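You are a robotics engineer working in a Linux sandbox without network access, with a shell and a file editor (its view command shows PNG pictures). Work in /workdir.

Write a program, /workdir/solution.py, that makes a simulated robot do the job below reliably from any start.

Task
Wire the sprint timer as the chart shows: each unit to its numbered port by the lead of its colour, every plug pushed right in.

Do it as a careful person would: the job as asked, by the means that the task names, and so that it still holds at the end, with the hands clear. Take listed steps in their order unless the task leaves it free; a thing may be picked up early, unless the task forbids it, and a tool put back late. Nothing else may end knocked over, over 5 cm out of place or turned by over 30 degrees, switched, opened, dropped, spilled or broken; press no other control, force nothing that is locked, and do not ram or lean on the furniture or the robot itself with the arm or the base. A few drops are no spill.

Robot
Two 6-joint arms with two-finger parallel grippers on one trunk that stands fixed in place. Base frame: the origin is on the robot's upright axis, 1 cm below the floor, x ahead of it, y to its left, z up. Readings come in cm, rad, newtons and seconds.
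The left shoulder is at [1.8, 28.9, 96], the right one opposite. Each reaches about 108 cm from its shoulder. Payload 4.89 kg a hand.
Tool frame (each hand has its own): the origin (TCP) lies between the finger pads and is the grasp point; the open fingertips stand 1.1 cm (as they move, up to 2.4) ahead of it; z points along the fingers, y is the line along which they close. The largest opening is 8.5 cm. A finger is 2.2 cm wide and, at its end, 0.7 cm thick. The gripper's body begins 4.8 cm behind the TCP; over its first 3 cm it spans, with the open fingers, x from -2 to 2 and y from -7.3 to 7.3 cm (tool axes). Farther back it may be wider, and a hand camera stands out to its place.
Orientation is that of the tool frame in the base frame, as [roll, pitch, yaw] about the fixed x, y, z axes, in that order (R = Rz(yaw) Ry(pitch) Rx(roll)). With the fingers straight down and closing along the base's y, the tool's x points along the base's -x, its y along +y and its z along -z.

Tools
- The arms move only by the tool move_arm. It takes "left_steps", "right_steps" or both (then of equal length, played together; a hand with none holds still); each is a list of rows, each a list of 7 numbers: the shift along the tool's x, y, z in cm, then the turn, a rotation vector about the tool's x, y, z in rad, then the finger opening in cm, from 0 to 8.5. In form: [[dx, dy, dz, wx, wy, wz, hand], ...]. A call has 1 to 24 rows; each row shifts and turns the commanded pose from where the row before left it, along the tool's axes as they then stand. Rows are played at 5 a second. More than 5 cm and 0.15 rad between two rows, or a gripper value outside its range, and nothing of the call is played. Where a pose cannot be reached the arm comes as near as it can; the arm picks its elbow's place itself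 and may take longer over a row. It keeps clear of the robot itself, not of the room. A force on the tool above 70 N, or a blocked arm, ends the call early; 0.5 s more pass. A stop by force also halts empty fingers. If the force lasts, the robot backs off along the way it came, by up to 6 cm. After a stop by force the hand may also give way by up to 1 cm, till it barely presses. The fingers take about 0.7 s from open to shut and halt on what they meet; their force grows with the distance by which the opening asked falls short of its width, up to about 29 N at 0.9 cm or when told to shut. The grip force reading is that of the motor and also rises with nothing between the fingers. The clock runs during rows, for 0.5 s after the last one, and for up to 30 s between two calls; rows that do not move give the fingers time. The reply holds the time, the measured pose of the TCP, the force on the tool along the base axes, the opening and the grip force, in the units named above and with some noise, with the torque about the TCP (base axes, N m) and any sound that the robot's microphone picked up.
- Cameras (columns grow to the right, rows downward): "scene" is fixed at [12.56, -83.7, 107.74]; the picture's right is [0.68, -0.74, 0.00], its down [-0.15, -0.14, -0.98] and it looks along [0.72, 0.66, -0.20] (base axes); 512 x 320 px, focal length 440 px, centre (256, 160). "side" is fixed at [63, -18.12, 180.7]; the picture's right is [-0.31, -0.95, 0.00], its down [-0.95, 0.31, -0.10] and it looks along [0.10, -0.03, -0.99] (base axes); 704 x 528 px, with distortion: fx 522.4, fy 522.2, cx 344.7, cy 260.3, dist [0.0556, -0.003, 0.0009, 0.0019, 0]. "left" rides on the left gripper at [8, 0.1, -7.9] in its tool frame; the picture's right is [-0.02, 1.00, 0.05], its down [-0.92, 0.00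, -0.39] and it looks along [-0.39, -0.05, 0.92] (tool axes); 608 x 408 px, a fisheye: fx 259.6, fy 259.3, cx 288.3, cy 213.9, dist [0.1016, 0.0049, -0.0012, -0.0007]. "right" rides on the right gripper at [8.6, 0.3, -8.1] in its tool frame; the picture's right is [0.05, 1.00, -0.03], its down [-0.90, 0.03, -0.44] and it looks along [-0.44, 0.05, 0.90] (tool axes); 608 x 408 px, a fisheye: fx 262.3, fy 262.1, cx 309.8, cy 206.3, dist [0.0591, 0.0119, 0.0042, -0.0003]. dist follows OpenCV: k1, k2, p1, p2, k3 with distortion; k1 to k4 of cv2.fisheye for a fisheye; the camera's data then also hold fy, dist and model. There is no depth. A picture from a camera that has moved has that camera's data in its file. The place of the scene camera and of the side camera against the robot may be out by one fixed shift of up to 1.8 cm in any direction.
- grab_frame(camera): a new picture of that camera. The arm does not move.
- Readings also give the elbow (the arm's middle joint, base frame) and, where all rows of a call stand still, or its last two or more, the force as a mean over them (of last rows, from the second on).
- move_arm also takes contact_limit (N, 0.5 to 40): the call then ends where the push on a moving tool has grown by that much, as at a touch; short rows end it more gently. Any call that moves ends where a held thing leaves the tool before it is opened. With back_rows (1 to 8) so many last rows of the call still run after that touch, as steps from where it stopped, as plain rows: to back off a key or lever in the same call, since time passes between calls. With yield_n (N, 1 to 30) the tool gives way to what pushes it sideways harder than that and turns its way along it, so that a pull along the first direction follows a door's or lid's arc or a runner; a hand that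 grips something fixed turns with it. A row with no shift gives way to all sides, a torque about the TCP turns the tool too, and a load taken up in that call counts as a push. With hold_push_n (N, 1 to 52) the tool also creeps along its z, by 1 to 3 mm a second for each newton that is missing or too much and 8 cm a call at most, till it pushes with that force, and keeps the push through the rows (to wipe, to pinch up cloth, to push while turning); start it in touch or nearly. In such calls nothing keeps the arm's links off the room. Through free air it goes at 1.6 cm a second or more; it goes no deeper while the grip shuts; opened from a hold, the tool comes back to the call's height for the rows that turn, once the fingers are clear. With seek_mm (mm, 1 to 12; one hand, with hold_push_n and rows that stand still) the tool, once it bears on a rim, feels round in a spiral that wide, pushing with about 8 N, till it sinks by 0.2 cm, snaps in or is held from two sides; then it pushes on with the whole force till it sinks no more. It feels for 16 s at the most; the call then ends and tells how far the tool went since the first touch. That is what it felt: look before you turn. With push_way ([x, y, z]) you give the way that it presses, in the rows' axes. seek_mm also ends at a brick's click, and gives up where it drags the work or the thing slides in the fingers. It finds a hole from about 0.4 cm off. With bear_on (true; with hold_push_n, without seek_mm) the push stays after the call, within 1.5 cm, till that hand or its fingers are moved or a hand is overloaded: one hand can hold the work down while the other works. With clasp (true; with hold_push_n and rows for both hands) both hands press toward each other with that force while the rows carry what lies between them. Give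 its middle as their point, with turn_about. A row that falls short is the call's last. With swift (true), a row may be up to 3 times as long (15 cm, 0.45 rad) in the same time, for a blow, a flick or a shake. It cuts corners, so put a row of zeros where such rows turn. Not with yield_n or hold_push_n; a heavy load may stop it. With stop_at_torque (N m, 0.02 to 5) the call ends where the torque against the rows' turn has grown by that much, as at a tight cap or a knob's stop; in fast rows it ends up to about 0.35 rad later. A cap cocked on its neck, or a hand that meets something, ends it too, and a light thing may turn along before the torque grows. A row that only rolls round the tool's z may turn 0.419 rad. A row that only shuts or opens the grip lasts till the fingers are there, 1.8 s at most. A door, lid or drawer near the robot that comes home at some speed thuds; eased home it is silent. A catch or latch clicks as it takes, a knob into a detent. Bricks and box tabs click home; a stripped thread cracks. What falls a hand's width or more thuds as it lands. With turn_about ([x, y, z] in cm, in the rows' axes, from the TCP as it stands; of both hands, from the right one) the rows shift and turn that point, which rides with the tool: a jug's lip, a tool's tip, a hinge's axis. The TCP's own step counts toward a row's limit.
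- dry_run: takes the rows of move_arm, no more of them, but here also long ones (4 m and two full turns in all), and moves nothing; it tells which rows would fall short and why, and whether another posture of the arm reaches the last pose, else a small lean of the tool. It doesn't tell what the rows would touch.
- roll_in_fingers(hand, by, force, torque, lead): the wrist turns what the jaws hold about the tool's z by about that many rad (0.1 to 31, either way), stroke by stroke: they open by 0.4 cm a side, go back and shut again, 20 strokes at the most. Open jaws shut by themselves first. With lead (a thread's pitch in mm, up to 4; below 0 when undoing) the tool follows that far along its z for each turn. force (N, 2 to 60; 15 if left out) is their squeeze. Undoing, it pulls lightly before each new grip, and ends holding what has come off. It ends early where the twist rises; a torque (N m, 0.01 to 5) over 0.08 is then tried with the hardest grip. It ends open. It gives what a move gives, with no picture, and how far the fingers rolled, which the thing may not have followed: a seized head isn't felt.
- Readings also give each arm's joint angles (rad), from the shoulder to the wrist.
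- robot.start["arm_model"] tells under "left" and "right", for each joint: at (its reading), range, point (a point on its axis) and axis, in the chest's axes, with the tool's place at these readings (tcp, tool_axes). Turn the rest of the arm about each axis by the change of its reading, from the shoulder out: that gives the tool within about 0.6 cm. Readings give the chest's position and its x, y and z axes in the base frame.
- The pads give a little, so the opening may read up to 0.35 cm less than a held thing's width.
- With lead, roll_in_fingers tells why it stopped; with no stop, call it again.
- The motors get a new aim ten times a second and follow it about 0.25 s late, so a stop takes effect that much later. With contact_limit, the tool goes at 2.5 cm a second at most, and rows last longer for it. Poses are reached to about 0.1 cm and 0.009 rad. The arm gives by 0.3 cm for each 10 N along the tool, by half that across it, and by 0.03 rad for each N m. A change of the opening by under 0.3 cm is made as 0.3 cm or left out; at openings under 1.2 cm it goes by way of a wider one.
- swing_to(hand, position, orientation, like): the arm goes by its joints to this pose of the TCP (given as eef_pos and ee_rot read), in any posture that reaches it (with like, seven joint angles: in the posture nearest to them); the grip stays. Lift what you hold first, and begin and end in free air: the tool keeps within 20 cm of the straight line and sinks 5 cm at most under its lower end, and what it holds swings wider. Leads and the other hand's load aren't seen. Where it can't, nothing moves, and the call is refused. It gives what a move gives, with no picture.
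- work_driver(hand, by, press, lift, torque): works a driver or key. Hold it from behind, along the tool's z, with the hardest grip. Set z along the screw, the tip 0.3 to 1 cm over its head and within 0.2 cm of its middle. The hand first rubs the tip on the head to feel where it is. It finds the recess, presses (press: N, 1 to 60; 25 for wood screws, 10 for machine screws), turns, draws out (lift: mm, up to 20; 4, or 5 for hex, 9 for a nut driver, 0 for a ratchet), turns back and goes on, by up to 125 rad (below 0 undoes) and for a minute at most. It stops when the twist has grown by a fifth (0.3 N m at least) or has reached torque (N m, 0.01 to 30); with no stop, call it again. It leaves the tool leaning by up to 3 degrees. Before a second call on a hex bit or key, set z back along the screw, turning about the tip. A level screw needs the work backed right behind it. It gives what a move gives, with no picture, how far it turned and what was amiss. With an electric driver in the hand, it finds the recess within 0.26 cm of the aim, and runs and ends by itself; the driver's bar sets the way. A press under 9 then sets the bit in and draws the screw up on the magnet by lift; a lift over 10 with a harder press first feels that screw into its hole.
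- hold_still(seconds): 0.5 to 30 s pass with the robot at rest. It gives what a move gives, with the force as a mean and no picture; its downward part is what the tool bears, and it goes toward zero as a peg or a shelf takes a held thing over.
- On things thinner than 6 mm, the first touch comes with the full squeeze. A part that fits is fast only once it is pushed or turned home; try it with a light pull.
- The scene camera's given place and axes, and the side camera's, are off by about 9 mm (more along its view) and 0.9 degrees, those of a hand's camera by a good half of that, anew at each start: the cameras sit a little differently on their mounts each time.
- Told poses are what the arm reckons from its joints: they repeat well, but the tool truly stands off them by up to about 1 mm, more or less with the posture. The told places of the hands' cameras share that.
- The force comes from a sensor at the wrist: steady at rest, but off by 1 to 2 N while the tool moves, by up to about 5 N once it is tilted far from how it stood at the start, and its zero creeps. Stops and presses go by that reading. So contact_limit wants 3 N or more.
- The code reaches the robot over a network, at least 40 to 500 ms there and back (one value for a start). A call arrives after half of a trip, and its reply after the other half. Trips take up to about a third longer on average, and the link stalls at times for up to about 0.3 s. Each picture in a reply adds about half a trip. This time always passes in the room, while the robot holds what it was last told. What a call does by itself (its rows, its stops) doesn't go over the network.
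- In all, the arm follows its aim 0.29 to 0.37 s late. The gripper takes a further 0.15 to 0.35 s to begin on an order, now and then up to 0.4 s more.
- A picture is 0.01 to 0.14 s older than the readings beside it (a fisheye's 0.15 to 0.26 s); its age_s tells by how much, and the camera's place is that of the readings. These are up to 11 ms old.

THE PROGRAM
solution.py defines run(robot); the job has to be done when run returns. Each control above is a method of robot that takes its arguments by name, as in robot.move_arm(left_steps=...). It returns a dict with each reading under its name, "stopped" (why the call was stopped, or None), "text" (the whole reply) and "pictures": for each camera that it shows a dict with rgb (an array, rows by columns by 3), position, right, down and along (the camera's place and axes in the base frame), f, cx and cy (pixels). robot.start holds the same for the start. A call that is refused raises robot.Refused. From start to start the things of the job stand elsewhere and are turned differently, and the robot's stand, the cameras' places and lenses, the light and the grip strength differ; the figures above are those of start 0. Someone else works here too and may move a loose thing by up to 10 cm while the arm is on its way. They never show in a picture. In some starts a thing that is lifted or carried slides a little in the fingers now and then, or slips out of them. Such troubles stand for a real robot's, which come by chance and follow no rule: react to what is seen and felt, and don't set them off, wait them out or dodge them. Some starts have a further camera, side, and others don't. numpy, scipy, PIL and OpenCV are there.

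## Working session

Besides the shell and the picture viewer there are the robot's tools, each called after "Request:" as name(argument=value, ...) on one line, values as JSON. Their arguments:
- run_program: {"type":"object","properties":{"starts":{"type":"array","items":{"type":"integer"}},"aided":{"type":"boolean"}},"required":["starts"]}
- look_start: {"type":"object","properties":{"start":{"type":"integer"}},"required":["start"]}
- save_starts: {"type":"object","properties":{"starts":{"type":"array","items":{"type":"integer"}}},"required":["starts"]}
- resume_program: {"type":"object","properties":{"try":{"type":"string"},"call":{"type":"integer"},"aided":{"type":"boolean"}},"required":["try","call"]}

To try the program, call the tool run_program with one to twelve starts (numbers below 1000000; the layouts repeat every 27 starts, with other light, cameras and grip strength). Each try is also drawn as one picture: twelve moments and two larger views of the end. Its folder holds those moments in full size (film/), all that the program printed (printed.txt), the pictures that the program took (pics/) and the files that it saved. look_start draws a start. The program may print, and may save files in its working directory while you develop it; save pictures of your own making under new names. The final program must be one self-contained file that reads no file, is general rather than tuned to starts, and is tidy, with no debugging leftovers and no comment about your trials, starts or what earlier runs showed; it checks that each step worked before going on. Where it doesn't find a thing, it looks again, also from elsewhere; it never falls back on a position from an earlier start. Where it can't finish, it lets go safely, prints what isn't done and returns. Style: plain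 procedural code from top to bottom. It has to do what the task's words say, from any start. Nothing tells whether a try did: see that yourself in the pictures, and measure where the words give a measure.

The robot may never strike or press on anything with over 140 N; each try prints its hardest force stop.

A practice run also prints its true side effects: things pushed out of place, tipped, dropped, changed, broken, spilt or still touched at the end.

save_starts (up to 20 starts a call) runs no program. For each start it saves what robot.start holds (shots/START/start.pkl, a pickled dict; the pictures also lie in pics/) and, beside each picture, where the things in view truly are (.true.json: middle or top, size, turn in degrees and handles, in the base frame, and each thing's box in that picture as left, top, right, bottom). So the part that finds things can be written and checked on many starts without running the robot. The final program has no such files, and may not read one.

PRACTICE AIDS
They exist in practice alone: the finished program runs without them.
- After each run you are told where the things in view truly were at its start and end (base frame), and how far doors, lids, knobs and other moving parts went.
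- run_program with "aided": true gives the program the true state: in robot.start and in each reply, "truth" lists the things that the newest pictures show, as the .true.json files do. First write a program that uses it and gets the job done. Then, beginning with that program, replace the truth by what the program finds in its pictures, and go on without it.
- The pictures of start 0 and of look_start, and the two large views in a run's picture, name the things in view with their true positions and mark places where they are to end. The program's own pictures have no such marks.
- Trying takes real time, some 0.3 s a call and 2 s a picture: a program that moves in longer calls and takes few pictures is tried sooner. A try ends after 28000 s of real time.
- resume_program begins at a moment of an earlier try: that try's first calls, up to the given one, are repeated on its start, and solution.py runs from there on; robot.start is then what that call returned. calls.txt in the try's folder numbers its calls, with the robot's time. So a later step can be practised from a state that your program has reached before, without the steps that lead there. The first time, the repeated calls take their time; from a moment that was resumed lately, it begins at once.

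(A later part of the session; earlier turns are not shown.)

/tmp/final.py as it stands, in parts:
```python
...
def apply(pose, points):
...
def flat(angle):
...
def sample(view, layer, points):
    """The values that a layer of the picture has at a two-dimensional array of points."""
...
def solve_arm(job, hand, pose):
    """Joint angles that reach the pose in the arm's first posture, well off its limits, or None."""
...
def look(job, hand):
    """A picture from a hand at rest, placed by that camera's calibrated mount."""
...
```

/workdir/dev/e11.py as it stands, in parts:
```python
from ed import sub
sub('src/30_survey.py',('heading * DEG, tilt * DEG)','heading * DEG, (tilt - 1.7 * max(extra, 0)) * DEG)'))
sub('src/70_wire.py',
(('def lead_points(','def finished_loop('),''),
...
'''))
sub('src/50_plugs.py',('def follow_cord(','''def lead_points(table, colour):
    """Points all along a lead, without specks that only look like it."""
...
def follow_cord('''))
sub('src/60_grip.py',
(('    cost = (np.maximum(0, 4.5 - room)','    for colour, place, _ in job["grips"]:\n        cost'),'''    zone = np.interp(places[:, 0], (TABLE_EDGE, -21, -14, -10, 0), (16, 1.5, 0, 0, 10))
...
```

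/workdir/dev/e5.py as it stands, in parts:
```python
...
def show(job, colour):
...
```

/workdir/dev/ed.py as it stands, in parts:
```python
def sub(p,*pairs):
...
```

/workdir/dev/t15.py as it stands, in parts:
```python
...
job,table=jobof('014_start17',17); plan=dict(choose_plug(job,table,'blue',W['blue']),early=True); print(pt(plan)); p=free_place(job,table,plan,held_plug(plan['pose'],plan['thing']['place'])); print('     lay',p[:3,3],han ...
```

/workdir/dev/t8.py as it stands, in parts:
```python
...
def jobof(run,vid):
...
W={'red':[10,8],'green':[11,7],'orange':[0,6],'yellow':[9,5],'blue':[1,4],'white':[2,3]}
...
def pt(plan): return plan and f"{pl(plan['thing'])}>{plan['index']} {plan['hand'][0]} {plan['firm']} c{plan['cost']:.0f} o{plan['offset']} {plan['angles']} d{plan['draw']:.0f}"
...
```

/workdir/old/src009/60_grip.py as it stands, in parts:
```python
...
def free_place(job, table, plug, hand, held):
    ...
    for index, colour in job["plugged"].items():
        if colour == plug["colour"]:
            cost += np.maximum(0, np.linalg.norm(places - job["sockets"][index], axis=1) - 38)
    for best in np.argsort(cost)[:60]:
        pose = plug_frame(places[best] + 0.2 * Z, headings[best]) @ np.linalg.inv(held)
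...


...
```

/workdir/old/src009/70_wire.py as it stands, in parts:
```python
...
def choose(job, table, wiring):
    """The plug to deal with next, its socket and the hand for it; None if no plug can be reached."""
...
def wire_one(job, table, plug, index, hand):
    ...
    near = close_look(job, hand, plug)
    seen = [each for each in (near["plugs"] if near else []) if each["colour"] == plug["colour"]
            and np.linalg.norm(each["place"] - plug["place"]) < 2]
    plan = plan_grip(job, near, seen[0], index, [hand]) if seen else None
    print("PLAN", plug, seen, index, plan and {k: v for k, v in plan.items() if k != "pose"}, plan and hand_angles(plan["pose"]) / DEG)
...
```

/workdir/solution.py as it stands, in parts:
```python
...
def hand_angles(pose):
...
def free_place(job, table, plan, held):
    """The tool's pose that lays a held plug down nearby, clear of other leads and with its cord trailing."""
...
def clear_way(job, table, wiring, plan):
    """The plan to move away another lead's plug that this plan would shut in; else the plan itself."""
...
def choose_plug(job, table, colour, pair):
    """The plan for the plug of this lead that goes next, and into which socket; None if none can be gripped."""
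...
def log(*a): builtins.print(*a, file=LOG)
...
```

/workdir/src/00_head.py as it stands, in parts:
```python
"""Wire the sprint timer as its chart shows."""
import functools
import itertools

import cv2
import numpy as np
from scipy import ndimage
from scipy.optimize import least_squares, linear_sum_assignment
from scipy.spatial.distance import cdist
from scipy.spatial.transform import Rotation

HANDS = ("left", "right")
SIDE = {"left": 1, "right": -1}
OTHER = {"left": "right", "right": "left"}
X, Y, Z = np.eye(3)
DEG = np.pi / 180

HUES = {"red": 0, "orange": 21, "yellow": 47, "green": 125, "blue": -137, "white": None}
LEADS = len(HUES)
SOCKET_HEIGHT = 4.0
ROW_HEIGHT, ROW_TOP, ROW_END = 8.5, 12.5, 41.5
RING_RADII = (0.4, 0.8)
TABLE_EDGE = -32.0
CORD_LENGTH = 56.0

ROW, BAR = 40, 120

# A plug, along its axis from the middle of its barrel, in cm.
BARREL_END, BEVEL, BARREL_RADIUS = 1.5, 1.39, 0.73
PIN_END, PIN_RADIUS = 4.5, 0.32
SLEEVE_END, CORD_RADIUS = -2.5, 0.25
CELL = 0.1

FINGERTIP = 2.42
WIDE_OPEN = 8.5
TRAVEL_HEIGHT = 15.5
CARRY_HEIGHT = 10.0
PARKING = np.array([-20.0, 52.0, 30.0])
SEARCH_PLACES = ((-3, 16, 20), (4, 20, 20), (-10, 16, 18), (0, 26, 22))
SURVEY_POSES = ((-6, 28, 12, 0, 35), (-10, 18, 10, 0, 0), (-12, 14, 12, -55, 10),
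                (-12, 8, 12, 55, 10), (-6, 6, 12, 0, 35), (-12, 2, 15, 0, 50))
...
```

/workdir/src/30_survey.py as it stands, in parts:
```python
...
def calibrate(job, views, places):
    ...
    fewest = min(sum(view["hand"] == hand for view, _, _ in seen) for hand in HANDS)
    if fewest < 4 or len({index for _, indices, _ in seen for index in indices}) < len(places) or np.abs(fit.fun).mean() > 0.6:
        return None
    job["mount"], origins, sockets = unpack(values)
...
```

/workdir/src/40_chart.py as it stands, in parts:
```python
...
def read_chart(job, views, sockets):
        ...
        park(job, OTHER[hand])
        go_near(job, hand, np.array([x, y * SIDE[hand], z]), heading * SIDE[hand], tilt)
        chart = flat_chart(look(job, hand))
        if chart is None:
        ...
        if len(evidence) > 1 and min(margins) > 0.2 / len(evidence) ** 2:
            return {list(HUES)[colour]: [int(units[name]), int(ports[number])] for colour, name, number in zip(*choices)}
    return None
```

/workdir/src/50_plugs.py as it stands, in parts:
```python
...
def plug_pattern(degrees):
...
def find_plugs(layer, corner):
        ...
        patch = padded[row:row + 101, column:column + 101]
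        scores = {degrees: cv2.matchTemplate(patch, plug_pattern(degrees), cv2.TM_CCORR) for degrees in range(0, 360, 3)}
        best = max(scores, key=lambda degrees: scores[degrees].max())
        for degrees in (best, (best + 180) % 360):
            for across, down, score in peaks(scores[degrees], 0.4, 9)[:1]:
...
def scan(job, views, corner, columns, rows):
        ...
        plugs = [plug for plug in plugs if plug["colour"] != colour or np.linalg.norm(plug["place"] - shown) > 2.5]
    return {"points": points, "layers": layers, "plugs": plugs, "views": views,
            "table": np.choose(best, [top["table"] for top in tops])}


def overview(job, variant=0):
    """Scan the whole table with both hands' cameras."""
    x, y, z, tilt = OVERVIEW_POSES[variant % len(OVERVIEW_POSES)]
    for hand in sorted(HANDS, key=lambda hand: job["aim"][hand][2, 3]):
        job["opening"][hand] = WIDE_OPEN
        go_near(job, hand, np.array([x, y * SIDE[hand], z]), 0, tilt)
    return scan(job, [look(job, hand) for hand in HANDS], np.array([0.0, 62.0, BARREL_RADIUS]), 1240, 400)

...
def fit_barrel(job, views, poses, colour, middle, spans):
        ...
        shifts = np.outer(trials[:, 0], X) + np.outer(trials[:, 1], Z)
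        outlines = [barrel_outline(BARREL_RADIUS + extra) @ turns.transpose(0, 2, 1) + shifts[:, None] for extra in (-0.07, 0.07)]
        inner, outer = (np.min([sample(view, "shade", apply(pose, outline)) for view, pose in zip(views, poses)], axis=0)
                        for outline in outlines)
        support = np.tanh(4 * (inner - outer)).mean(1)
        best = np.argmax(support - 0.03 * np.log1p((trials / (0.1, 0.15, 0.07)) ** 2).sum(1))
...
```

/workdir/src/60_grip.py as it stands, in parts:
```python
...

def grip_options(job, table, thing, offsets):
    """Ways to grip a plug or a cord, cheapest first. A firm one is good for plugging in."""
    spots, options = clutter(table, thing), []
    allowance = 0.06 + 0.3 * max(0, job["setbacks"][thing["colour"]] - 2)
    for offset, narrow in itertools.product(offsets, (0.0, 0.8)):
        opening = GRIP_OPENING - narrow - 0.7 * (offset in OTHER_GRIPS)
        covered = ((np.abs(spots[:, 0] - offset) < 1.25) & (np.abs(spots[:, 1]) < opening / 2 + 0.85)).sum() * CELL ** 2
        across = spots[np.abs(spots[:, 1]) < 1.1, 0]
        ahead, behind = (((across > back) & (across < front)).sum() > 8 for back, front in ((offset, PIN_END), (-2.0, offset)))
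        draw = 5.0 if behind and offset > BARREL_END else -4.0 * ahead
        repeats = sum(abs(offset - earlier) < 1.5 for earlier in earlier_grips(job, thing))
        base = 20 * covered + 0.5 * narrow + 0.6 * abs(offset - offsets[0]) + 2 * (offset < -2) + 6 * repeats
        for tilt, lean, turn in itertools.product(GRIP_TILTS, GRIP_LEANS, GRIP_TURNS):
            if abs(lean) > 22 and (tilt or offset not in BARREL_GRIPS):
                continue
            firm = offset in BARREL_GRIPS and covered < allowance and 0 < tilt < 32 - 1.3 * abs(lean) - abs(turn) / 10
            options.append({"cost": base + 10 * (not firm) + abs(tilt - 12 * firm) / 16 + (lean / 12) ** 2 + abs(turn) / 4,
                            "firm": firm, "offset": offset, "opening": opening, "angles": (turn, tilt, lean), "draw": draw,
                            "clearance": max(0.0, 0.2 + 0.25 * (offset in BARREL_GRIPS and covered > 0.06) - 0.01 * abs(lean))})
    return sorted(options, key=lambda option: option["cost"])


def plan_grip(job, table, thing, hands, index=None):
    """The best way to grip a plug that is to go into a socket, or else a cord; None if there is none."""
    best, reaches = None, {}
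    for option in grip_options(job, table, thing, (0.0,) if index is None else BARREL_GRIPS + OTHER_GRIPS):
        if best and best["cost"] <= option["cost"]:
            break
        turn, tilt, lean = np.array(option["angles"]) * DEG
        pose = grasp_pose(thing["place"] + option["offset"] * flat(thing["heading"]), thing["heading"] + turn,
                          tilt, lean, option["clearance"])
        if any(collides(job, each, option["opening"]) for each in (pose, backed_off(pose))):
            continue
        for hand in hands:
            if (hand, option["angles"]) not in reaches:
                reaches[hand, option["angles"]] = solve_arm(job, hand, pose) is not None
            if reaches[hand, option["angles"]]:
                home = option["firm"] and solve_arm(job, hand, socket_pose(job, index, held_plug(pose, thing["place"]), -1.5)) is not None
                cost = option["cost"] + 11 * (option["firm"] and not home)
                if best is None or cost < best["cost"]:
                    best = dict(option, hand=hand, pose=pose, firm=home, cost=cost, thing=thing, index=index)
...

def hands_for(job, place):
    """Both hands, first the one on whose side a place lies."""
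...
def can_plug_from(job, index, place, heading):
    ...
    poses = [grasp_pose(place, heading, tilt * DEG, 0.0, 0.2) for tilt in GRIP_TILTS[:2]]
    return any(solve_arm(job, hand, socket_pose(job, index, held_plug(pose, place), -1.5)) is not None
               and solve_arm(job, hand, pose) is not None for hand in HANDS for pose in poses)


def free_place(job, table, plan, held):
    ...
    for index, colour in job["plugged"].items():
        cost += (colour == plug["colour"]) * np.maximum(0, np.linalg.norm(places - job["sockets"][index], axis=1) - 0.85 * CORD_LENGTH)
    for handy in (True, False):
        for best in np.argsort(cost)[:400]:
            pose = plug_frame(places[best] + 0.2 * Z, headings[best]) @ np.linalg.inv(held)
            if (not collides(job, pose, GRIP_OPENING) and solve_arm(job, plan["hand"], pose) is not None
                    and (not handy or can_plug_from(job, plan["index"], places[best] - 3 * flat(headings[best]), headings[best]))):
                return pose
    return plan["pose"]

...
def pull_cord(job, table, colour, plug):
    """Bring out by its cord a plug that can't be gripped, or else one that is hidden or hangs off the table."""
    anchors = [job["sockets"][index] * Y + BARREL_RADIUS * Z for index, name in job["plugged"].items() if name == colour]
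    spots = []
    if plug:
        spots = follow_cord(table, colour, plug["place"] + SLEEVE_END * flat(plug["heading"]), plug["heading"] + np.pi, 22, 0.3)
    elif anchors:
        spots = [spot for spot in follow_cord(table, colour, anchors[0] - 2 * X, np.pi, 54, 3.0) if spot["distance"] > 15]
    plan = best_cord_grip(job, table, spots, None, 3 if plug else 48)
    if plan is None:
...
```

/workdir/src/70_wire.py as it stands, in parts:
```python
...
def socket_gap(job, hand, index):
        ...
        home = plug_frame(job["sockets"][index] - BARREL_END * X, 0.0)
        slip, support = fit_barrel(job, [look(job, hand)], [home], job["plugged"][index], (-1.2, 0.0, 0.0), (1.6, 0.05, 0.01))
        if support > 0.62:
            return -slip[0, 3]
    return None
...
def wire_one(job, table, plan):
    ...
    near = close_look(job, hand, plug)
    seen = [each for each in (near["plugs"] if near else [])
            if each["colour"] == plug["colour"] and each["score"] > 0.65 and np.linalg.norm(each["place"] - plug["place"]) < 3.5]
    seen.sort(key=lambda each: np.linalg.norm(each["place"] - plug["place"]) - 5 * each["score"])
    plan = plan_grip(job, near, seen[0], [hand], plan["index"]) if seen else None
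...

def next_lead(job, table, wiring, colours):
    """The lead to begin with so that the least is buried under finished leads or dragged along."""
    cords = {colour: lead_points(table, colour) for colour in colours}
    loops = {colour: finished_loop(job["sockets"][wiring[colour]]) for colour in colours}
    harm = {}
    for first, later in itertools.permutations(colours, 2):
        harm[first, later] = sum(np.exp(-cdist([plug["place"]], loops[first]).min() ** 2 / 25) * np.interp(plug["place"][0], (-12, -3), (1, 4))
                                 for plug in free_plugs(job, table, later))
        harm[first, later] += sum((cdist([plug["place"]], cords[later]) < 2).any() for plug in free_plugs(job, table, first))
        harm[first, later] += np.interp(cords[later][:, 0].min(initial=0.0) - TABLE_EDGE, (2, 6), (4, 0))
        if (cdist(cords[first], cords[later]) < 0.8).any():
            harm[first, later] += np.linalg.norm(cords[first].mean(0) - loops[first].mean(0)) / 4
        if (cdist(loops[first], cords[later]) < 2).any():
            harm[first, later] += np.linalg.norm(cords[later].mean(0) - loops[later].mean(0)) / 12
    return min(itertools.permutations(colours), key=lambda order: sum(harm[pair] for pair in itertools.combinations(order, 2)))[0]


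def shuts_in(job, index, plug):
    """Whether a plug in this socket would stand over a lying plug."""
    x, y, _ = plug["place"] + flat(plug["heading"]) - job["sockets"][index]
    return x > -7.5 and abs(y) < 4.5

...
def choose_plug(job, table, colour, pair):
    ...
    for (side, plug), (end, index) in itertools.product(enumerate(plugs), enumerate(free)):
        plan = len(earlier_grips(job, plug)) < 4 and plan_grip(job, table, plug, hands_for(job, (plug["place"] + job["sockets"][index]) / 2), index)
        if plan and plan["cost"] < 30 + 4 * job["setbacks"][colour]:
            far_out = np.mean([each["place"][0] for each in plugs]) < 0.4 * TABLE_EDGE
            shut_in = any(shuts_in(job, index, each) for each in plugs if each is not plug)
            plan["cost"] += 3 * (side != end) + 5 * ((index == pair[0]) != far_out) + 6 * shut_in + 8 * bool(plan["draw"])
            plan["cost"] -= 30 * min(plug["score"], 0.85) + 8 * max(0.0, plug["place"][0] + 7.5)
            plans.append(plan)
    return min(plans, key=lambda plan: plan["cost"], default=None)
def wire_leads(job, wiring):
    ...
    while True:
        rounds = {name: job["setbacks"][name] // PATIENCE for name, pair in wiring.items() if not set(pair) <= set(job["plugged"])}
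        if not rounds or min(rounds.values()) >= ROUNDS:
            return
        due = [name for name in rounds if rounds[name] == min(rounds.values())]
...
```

```bash
cd /workdir/dev && cat > /tmp/tidy.py <<'EOF'
from ed import sub
open('/workdir/src/00_head.py','w').write('''"""Wire the sprint timer as its chart shows.

The hands' cameras find the row of sockets, are calibrated on it and read the chart. Then each plug is found on the
table, freed from other leads if need be, looked at in the fingers and pushed home. Last, every socket is inspected.

Lengths are in cm. Poses are 4 x 4 matrices in the bench frame: its origin is on the table under the middle of the row
of sockets, x points into the sockets, y along the row to the left and z up.
"""
import functools
import itertools

import cv2
import numpy as np
from scipy import ndimage
from scipy.optimize import least_squares, linear_sum_assignment
from scipy.spatial.distance import cdist
from scipy.spatial.transform import Rotation

HANDS = ("left", "right")
SIDE = {"left": 1, "right": -1}
OTHER = {"left": "right", "right": "left"}
X, Y, Z = np.eye(3)
DEG = np.pi / 180

# The leads, with their hues in degrees, and the sizes of the row of timer and units.
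HUES = {"red": 0, "orange": 21, "yellow": 47, "green": 125, "blue": -137, "white": None}
LEADS = len(HUES)
CORD_LENGTH = 56.0
SOCKET_HEIGHT = 4.0
ROW_HEIGHT, ROW_TOP, ROW_END = 8.5, 12.5, 41.5
RING_RADII = (0.4, 0.8)
TABLE_EDGE = -32.0

# A plug, along its axis from the middle of its barrel.
BARREL_END, BEVEL, PIN_END, SLEEVE_END = 1.5, 1.39, 4.5, -2.5
BARREL_RADIUS, CORD_RADIUS = 0.73, 0.25

# A cell of the table's maps in cm; the height of a row and the length of a line of the flattened chart in pixels.
CELL = 0.1
ROW, BAR = 40, 120

# Where the left hand goes: x, y, z, then any heading and tilt in degrees. The right hand mirrors it.
TRAVEL_HEIGHT, CARRY_HEIGHT = 15.5, 10.0
PARKING = np.array([-20.0, 52.0, 30.0])
SEARCH_PLACES = ((-3, 16, 20), (4, 20, 20), (-10, 16, 18), (0, 26, 22))
SURVEY_POSES = ((-6, 28, 12, 0, 35), (-10, 18, 10, 0, 0), (-12, 14, 12, -55, 10),
                (-12, 8, 12, 55, 10), (-6, 6, 12, 0, 35), (-12, 2, 15, 0, 50))
CHART_POSES = ((4, 0, 25, 0, 60), (2, 7, 27, -12, 55), (-2, 3, 24, -5, 65), (6, 10, 28, -20, 50))
OVERVIEW_POSES = ((-14, 19, 25, 0, 0), (-16, 26, 27, 0, 0), (-20, 15, 24, 0, 10))

# Grips: places along a plug, and the hand's angles in degrees, each with the best first.
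BARREL_GRIPS = (-0.3, -0.7, 0.1)
OTHER_GRIPS = (2.9, 3.6, 4.3, -3.0)
SEATING_GRIPS = (-0.9, -2.8)
GRIP_TILTS = (12, 20, 28, 0, -15)
GRIP_LEANS = (0, 8, -8, 15, -15, 22, -22, 27, -27)
GRIP_TURNS = (0, 8, -8, 14, -14)
GRIP_OPENING, WIDE_OPEN, FINGERTIP = 3.0, 8.5, 2.42

# Forces in newtons, the arm's give in cm a newton, and the widest gap that a plug at home may show.
PULL_LIMIT, PUSH_LIMIT = 8.0, 50.0
ARM_GIVE = 0.025
HOME_GAP = 0.16

# Setbacks before a lead is put off, and how often it is come back to.
PATIENCE, ROUNDS = 5, 5
''')
sub('src/30_survey.py',
('''    if fewest < 4 or len({index for _, indices, _ in seen for index in indices}) < len(places) or np.abs(fit.fun).mean() > 0.6:
''','''    found = {index for _, indices, _ in seen for index in indices}
    if fewest < 4 or len(found) < len(places) or np.abs(fit.fun).mean() > 0.6:
'''))
sub('src/40_chart.py',
('''            return {list(HUES)[colour]: [int(units[name]), int(ports[number])] for colour, name, number in zip(*choices)}
''','''            return {list(HUES)[colour]: [int(units[name]), int(ports[number])]
                    for colour, name, number in zip(*choices)}
'''))
sub('src/50_plugs.py',
('''        scores = {degrees: cv2.matchTemplate(patch, plug_pattern(degrees), cv2.TM_CCORR) for degrees in range(0, 360, 3)}
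''','''        scores = {degrees: cv2.matchTemplate(patch, plug_pattern(degrees), cv2.TM_CCORR)
                  for degrees in range(0, 360, 3)}
'''),
('''    return {"points": points, "layers": layers, "plugs": plugs, "views": views,
            "table": np.choose(best, [top["table"] for top in tops])}
''','''    bare = np.choose(best, [top["table"] for top in tops])
    return {"points": points, "layers": layers, "plugs": plugs, "table": bare}
'''),
('''    x, y, z, tilt = OVERVIEW_POSES[variant % len(OVERVIEW_POSES)]
''','''    x, y, z, heading, tilt = OVERVIEW_POSES[variant]
'''),
('''def overview(job, variant=0):''','''def overview(job, variant):'''),
('''np.array([x, y * SIDE[hand], z]), 0, tilt)
    return scan''','''np.array([x, y * SIDE[hand], z]), heading * SIDE[hand], tilt)
    return scan'''),
('''        outlines = [barrel_outline(BARREL_RADIUS + extra) @ turns.transpose(0, 2, 1) + shifts[:, None] for extra in (-0.07, 0.07)]
        inner, outer = (np.min([sample(view, "shade", apply(pose, outline)) for view, pose in zip(views, poses)], axis=0)
''','''        outlines = [barrel_outline(BARREL_RADIUS + extra) @ turns.transpose(0, 2, 1) + shifts[:, None]
                    for extra in (-0.07, 0.07)]
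        inner, outer = (np.min([sample(view, "shade", apply(pose, outline)) for view, pose in zip(views, poses)], 0)
'''))
sub('src/60_grip.py',
(('def grip_options(job','def hands_for'),'''def grip_options(job, table, thing, offsets):
    """Ways to grip a plug or a cord, cheapest first. A firm one is good for plugging in."""
    along, aside = clutter(table, thing).T
    across, options = along[np.abs(aside) < 1.1], []
    allowance = 0.06 + 0.3 * max(0, job["setbacks"][thing["colour"]] - 2)
    for offset, narrow in itertools.product(offsets, (0.0, 0.8)):
        on_barrel = offset in BARREL_GRIPS
        opening = GRIP_OPENING - narrow - 0.7 * (offset in OTHER_GRIPS)
        covered = ((np.abs(along - offset) < 1.25) & (np.abs(aside) < opening / 2 + 0.85)).sum() * CELL ** 2
        ahead, behind = (((across > back) & (across < front)).sum() > 8
                         for back, front in ((offset, PIN_END), (-2.0, offset)))
        draw = 5.0 if behind and offset > BARREL_END else -4.0 * ahead
        repeats = sum(abs(offset - earlier) < 1.5 for earlier in earlier_grips(job, thing))
        base = 20 * covered + 0.5 * narrow + 0.6 * abs(offset - offsets[0]) + 2 * (offset < -2) + 6 * repeats
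        for tilt, lean, turn in itertools.product(GRIP_TILTS, GRIP_LEANS, GRIP_TURNS):
            if abs(lean) > 22 and (tilt or not on_barrel):
                continue
            firm = on_barrel and covered < allowance and 0 < tilt < 32 - 1.3 * abs(lean) - abs(turn) / 10
            cost = base + 10 * (not firm) + abs(tilt - 12 * firm) / 16 + (lean / 12) ** 2 + abs(turn) / 4
            clearance = max(0.0, 0.2 + 0.25 * (on_barrel and covered > 0.06) - 0.01 * abs(lean))
            options.append({"cost": cost, "firm": firm, "offset": offset, "opening": opening,
                            "angles": (turn, tilt, lean), "draw": draw, "clearance": clearance})
    return sorted(options, key=lambda option: option["cost"])


def reaches_socket(job, hand, index, pose, place):
    """Whether a hand that takes a plug at a place with this pose can push it home in a socket."""
    return solve_arm(job, hand, socket_pose(job, index, held_plug(pose, place), -1.5)) is not None


def plan_grip(job, table, thing, hands, index=None):
    """The best way to grip a plug that is to go into a socket, or else a cord; None if there is none."""
    best, reaches = None, {}
    for option in grip_options(job, table, thing, (0.0,) if index is None else BARREL_GRIPS + OTHER_GRIPS):
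        if best and best["cost"] <= option["cost"]:
            break
        turn, tilt, lean = np.array(option["angles"]) * DEG
        pose = grasp_pose(thing["place"] + option["offset"] * flat(thing["heading"]), thing["heading"] + turn,
                          tilt, lean, option["clearance"])
        if any(collides(job, each, option["opening"]) for each in (pose, backed_off(pose))):
            continue
        for hand in hands:
            if (hand, option["angles"]) not in reaches:
                reaches[hand, option["angles"]] = solve_arm(job, hand, pose) is not None
            if reaches[hand, option["angles"]]:
                home = option["firm"] and reaches_socket(job, hand, index, pose, thing["place"])
                cost = option["cost"] + 11 * (option["firm"] and not home)
                if best is None or cost < best["cost"]:
                    best = dict(option, hand=hand, pose=pose, firm=home, cost=cost, thing=thing, index=index)
    return best


'''),
('''    return any(solve_arm(job, hand, socket_pose(job, index, held_plug(pose, place), -1.5)) is not None
               and solve_arm(job, hand, pose) is not None for hand in HANDS for pose in poses)
''','''    return any(reaches_socket(job, hand, index, pose, place) and solve_arm(job, hand, pose) is not None
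               for hand in HANDS for pose in poses)
'''),
('''        cost += (colour == plug["colour"]) * np.maximum(0, np.linalg.norm(places - job["sockets"][index], axis=1) - 0.85 * CORD_LENGTH)
''','''        if colour == plug["colour"]:
            cost += np.maximum(0, np.linalg.norm(places - job["sockets"][index], axis=1) - 0.85 * CORD_LENGTH)
'''),
('''            if (not collides(job, pose, GRIP_OPENING) and solve_arm(job, plan["hand"], pose) is not None
                    and (not handy or can_plug_from(job, plan["index"], places[best] - 3 * flat(headings[best]), headings[best]))):
                return pose
''','''            if collides(job, pose, GRIP_OPENING) or solve_arm(job, plan["hand"], pose) is None:
                continue
            if not handy or can_plug_from(job, plan["index"], places[best] - 3 * flat(headings[best]), headings[best]):
                return pose
'''),
('''    anchors = [job["sockets"][index] * Y + BARREL_RADIUS * Z for index, name in job["plugged"].items() if name == colour]
''','''    anchors = [job["sockets"][index] * Y + BARREL_RADIUS * Z
               for index, name in job["plugged"].items() if name == colour]
'''),
('''        spots = follow_cord(table, colour, plug["place"] + SLEEVE_END * flat(plug["heading"]), plug["heading"] + np.pi, 22, 0.3)
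''','''        sleeve = plug["place"] + SLEEVE_END * flat(plug["heading"])
        spots = follow_cord(table, colour, sleeve, plug["heading"] + np.pi, 22, 0.3)
'''),
('''        spots = [spot for spot in follow_cord(table, colour, anchors[0] - 2 * X, np.pi, 54, 3.0) if spot["distance"] > 15]
''','''        spots = follow_cord(table, colour, anchors[0] - 2 * X, np.pi, 54, 3.0)
        spots = [spot for spot in spots if spot["distance"] > 15]
'''))
sub('src/70_wire.py',
('''        slip, support = fit_barrel(job, [look(job, hand)], [home], job["plugged"][index], (-1.2, 0.0, 0.0), (1.6, 0.05, 0.01))
''','''        slip, support = fit_barrel(job, [look(job, hand)], [home], job["plugged"][index],
                                   (-1.2, 0.0, 0.0), (1.6, 0.05, 0.01))
'''),
('''    seen = [each for each in (near["plugs"] if near else [])
            if each["colour"] == plug["colour"] and each["score"] > 0.65 and np.linalg.norm(each["place"] - plug["place"]) < 3.5]
''','''    seen = [each for each in (near["plugs"] if near else []) if each["colour"] == plug["colour"]
            and each["score"] > 0.65 and np.linalg.norm(each["place"] - plug["place"]) < 3.5]
'''),
(('def next_lead(job','def shuts_in'),'''def next_lead(job, table, wiring, colours):
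    """The lead to begin with so that the least is buried under finished leads or dragged along."""
    cords = {colour: lead_points(table, colour) for colour in colours}
    loops = {colour: finished_loop(job["sockets"][wiring[colour]]) for colour in colours}
    plugs = {colour: [plug["place"] for plug in free_plugs(job, table, colour)] for colour in colours}
    harm = {}
    for first, later in itertools.permutations(colours, 2):
        buried = sum(np.exp(-cdist([place], loops[first]).min() ** 2 / 25) * np.interp(place[0], (-12, -3), (1, 4))
                     for place in plugs[later])
        crowded = sum((cdist([place], cords[later]) < 2).any() for place in plugs[first])
        at_edge = np.interp(cords[later][:, 0].min(initial=0.0) - TABLE_EDGE, (2, 6), (4, 0))
        harm[first, later] = buried + crowded + at_edge
        if (cdist(cords[first], cords[later]) < 0.8).any():
            harm[first, later] += np.linalg.norm(cords[first].mean(0) - loops[first].mean(0)) / 4
        if (cdist(loops[first], cords[later]) < 2).any():
            harm[first, later] += np.linalg.norm(cords[later].mean(0) - loops[later].mean(0)) / 12
    return min(itertools.permutations(colours),
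               key=lambda order: sum(harm[pair] for pair in itertools.combinations(order, 2)))[0]


'''),
('''        plan = len(earlier_grips(job, plug)) < 4 and plan_grip(job, table, plug, hands_for(job, (plug["place"] + job["sockets"][index]) / 2), index)
''','''        hands = hands_for(job, (plug["place"] + job["sockets"][index]) / 2)
        plan = plan_grip(job, table, plug, hands, index) if len(earlier_grips(job, plug)) < 4 else None
'''),
('''            plan["cost"] += 3 * (side != end) + 5 * ((index == pair[0]) != far_out) + 6 * shut_in + 8 * bool(plan["draw"])
''','''            plan["cost"] += 3 * (side != end) + 5 * ((index == pair[0]) != far_out)
            plan["cost"] += 6 * shut_in + 8 * bool(plan["draw"])
'''),
('''        rounds = {name: job["setbacks"][name] // PATIENCE for name, pair in wiring.items() if not set(pair) <= set(job["plugged"])}
''','''        rounds = {name: job["setbacks"][name] // PATIENCE
                  for name, pair in wiring.items() if not set(pair) <= set(job["plugged"])}
'''))
EOF
cp /tmp/tidy.py ./tidy_tmp.py && python tidy_tmp.py && rm tidy_tmp.py; cd ..; awk 'length>120{print FILENAME":"FNR": "length}' src/*.py; cat dev/t15.py; echo ------; cat dev/t16.py; echo -----; cat dev/t13.py; echo; cat dev/off.py; python -m pyflakes --version; ls runs
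```

```text
from t8 import *
for run,vid,c in (('014_start17',17,'green'),('014_start17',17,'orange'),('014_start17',35,'orange'),('014_start17',38,'orange'),('014_start17',38,'blue'),('014_start17',41,'blue'),('014_start17',58,'blue'),('014_start18',17,'yellow'),('014_start24',17,'green'),('011_start3',17,'green')):
    job,table=jobof(run,vid); plan=clear_way(job,table,W,choose_plug(job,table,c,W[c])); plan.setdefault('early',False); print(run,vid,pt(plan),plan['early'],[k for k in W if may_fall(job,table,k)],[round(float(lead_points(table,k)[:,0].min(initial=0)),1) for k in W])
    if plan and (not plan['firm'] or plan['early']): p=free_place(job,table,plan,held_plug(plan['pose'],plan['thing']['place'])); print('     lay',p[:3,3],hand_angles(p)/DEG)
job,table=jobof('014_start17',17); plan=dict(choose_plug(job,table,'blue',W['blue']),early=True); print(pt(plan)); p=free_place(job,table,plan,held_plug(plan['pose'],plan['thing']['place'])); print('     lay',p[:3,3],hand_angles(p)/DEG)
------
from t8 import *
for run in sorted(glob.glob('../runs/01[124]*')):
    run=run[8:]; ov=[l for l in open(f'../runs/{run}/log.txt') if 'overview' in l]
    if not ov: continue
    job,table=jobof(run,int(ov[0].split()[1])); order=[]; rest=list(W)
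    while rest: c=next_lead(job,table,W,rest); order.append(c); rest.remove(c)
    print(run,''.join(o[0] for o in order),[k for k in W if may_fall(job,table,k)],[round(float(lead_points(table,k)[:,0].min(initial=0))) for k in W])
-----
from t8 import *
for run in sorted(glob.glob('../runs/009*')+glob.glob('../runs/01*')):
    run=run[8:]; ov=[l for l in open(f'../runs/{run}/log.txt') if 'overview' in l]
    if not ov: continue
    job,table=jobof(run,int(ov[0].split()[1])); order=[]; rest=list(W)
    while rest: c=next_lead(job,table,W,rest); order.append(c); rest.remove(c)
    print(run,' '.join(order),'|',pt(choose_plug(job,table,'white',W['white'])),'|',pt(choose_plug(job,table,'blue',W['blue'])))
for run,vid,c in (('011_start3',17,'white'),('011_start3',20,'white'),('011_start3',33,'blue'),('011_start3',36,'blue')):
    job,table=jobof(run,vid); plan=choose_plug(job,table,c,W[c]); print(run,vid,pt(plan))
    if plan and not plan['firm']: p=free_place(job,table,plan,held_plug(plan['pose'],plan['thing']['place'])); print('     lay',p[:3,3],hand_angles(p)/DEG)

import glob,pickle,os,json,sys
sys.path.insert(0,'/workdir/dev')
from mont import mont
for f in sorted(glob.glob('/workdir/src/*.py')): exec(compile(open(f).read(),f,'exec'))
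np.set_printoptions(precision=3, suppress=True, linewidth=200)
def loadv(f):
    v=pickle.load(open(f,'rb')); v['rgb']=cv2.imdecode(v.pop('png'),1); v['grey']=v['rgb'].mean(2,dtype=np.float32); v['clear']=clear_part(v,v['tool'],v['opening']); return v
def loadviews(d): return [loadv(f) for f in sorted(glob.glob(d+'/v*.pkl'))]
def bgr(x): return np.ascontiguousarray(x[:,:,::-1])

def load008(s):
    d=f'/workdir/runs/008_start{s}'; vs=loadviews(d); cal=pickle.load(open(d+'/cal.pkl','rb'))
    for v in vs:
        v['clear']=clear_part(v,v['tool'],v['opening'])
        if v['id'] in cal['poses']: v['pose']=cal['poses'][v['id']]
    return vs,[v for v in vs if v['id'] in cal['poses']],cal['sockets']
003_start2
004_start2
005_start0
005_start16
005_start2
005_start20
006_start2
007_start2
008_start0
008_start16
008_start20
008_start22
008_start23
008_start4
008_start9
009_start16
009_start2
009_start23
009_start9
010_start0
010_start1
010_start2
010_start20
010_start22
010_start4
011_start27
011_start3
011_start31
011_start49
011_start5
011_start6
012_start10
012_start11
012_start12
012_start13
012_start14
012_start6
012_start7
012_start8
013_start7
014_start15
014_start17
014_start18
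014_start19
014_start21
014_start24
014_start25
014_start26
015_start28
015_start29
015_start30
015_start34
015_start36
015_start43
015_start44
015_start47
015_start50
015_start54
python3.13: No module named pyflakes
```

```bash
cd /workdir/dev && sed -i "s#glob.glob('/workdir/src/\*.py')#glob.glob(os.environ.get('SRC','/workdir/src')+'/*.py')#" off.py && cat > t17.py <<'EOF'
from t8 import *
for run in sorted(glob.glob('../runs/015*')):
    run=run[8:]; ov=[l for l in open(f'../runs/{run}/log.txt') if 'overview' in l]
    for k in (0,8):
        job,table=jobof(run,int(ov[k].split()[1]))
        rest=[c for c in W if list(job['plugged'].values()).count(c)<2]
        print(run,next_lead(job,table,W,rest))
        for c in rest:
            plan=choose_plug(job,table,c,W[c])
            if plan:
                plan=clear_way(job,table,W,plan); plan.setdefault('early',False)
                p=free_place(job,table,plan,held_plug(plan['pose'],plan['thing']['place']))
                print('  ',pt(plan),round(plan['cost'],3),plan['clearance'],p[:3,3],hand_angles(p)/DEG)
EOF
(SRC=/workdir/old/src016pre python t17.py > /tmp/a.txt 2>&1 &  python t17.py > /tmp/b.txt 2>&1; wait); wc -l /tmp/a.txt /tmp/b.txt; diff /tmp/a.txt /tmp/b.txt && echo same; tail -5 /tmp/b.txt
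cd .. && cat src/*.py > solution.py && python - <<'EOF'
import ast,builtins,re
s=open('/workdir/solution.py').read(); t=ast.parse(s)
defs=set()
for n in t.body:
    if isinstance(n,ast.FunctionDef): defs.add(n.name)
    elif isinstance(n,ast.Assign):
        for x in ast.walk(n):
            if isinstance(x,ast.Name) and isinstance(x.ctx,ast.Store): defs.add(x.id)
    elif isinstance(n,(ast.Import,ast.ImportFrom)):
        for a in n.names: defs.add((a.asname or a.name))
used={x.id for x in ast.walk(t) if isinstance(x,ast.Name) and isinstance(x.ctx,ast.Load)}
print('unused',defs-used)
for f in t.body:
    if isinstance(f,ast.FunctionDef):
        st={x.id for x in ast.walk(f) if isinstance(x,ast.Name) and isinstance(x.ctx,ast.Store)}|{x.arg for x in ast.walk(f) if isinstance(x,ast.arg)}|{x.name for x in ast.walk(f) if isinstance(x,ast.FunctionDef) and x is not f}
        ld={x.id for x in ast.walk(f) if isinstance(x,ast.Name) and isinstance(x.ctx,ast.Load)}
        u=ld-st-defs-set(dir(builtins)); un=st-ld-{'_'}; sh=st&defs
        if u or un or sh: print(f.name,'undefined',u,'unused',un,'shadows',sh)
EOF
```

```text
  131 /tmp/a.txt
  131 /tmp/b.txt
  262 total
same
   green(-22,-7,96)s1.02>7 r True c-20 o-0.3 (0, 12, 0) d-0 -20.5 0.2 [-18.224  -4.704   2.996] [72.345 12.     0.   ]
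   orange(-18,2,138)s1.00>0 r True c-22 o-0.3 (0, 12, 0) d-0 -22.5 0.2 [-21.996   7.459   2.996] [132.988  12.      0.   ]
   yellow(-28,13,-96)s1.03>5 r True c-20 o-0.3 (0, 12, 0) d-0 -20.5 0.2 [-18.252  -3.305   2.996] [-70.095  12.      0.   ]
   blue(-13,5,-96)s0.99>4 r False c-10 o2.9 (0, 0, 0) d-0 -10.38 0.2 [-20.704  -5.138   2.82 ] [-114.536   -0.       0.   ]
   white(-5,-9,111)s1.03>3 r False c-30 o-0.3 (0, 0, -15) d-0 -30.03 0.05000000000000002 [-8.804 -8.727  3.008] [130.716  -0.      0.   ]
unused {'run'}
run undefined {'refusal'} unused set() shadows set()
```

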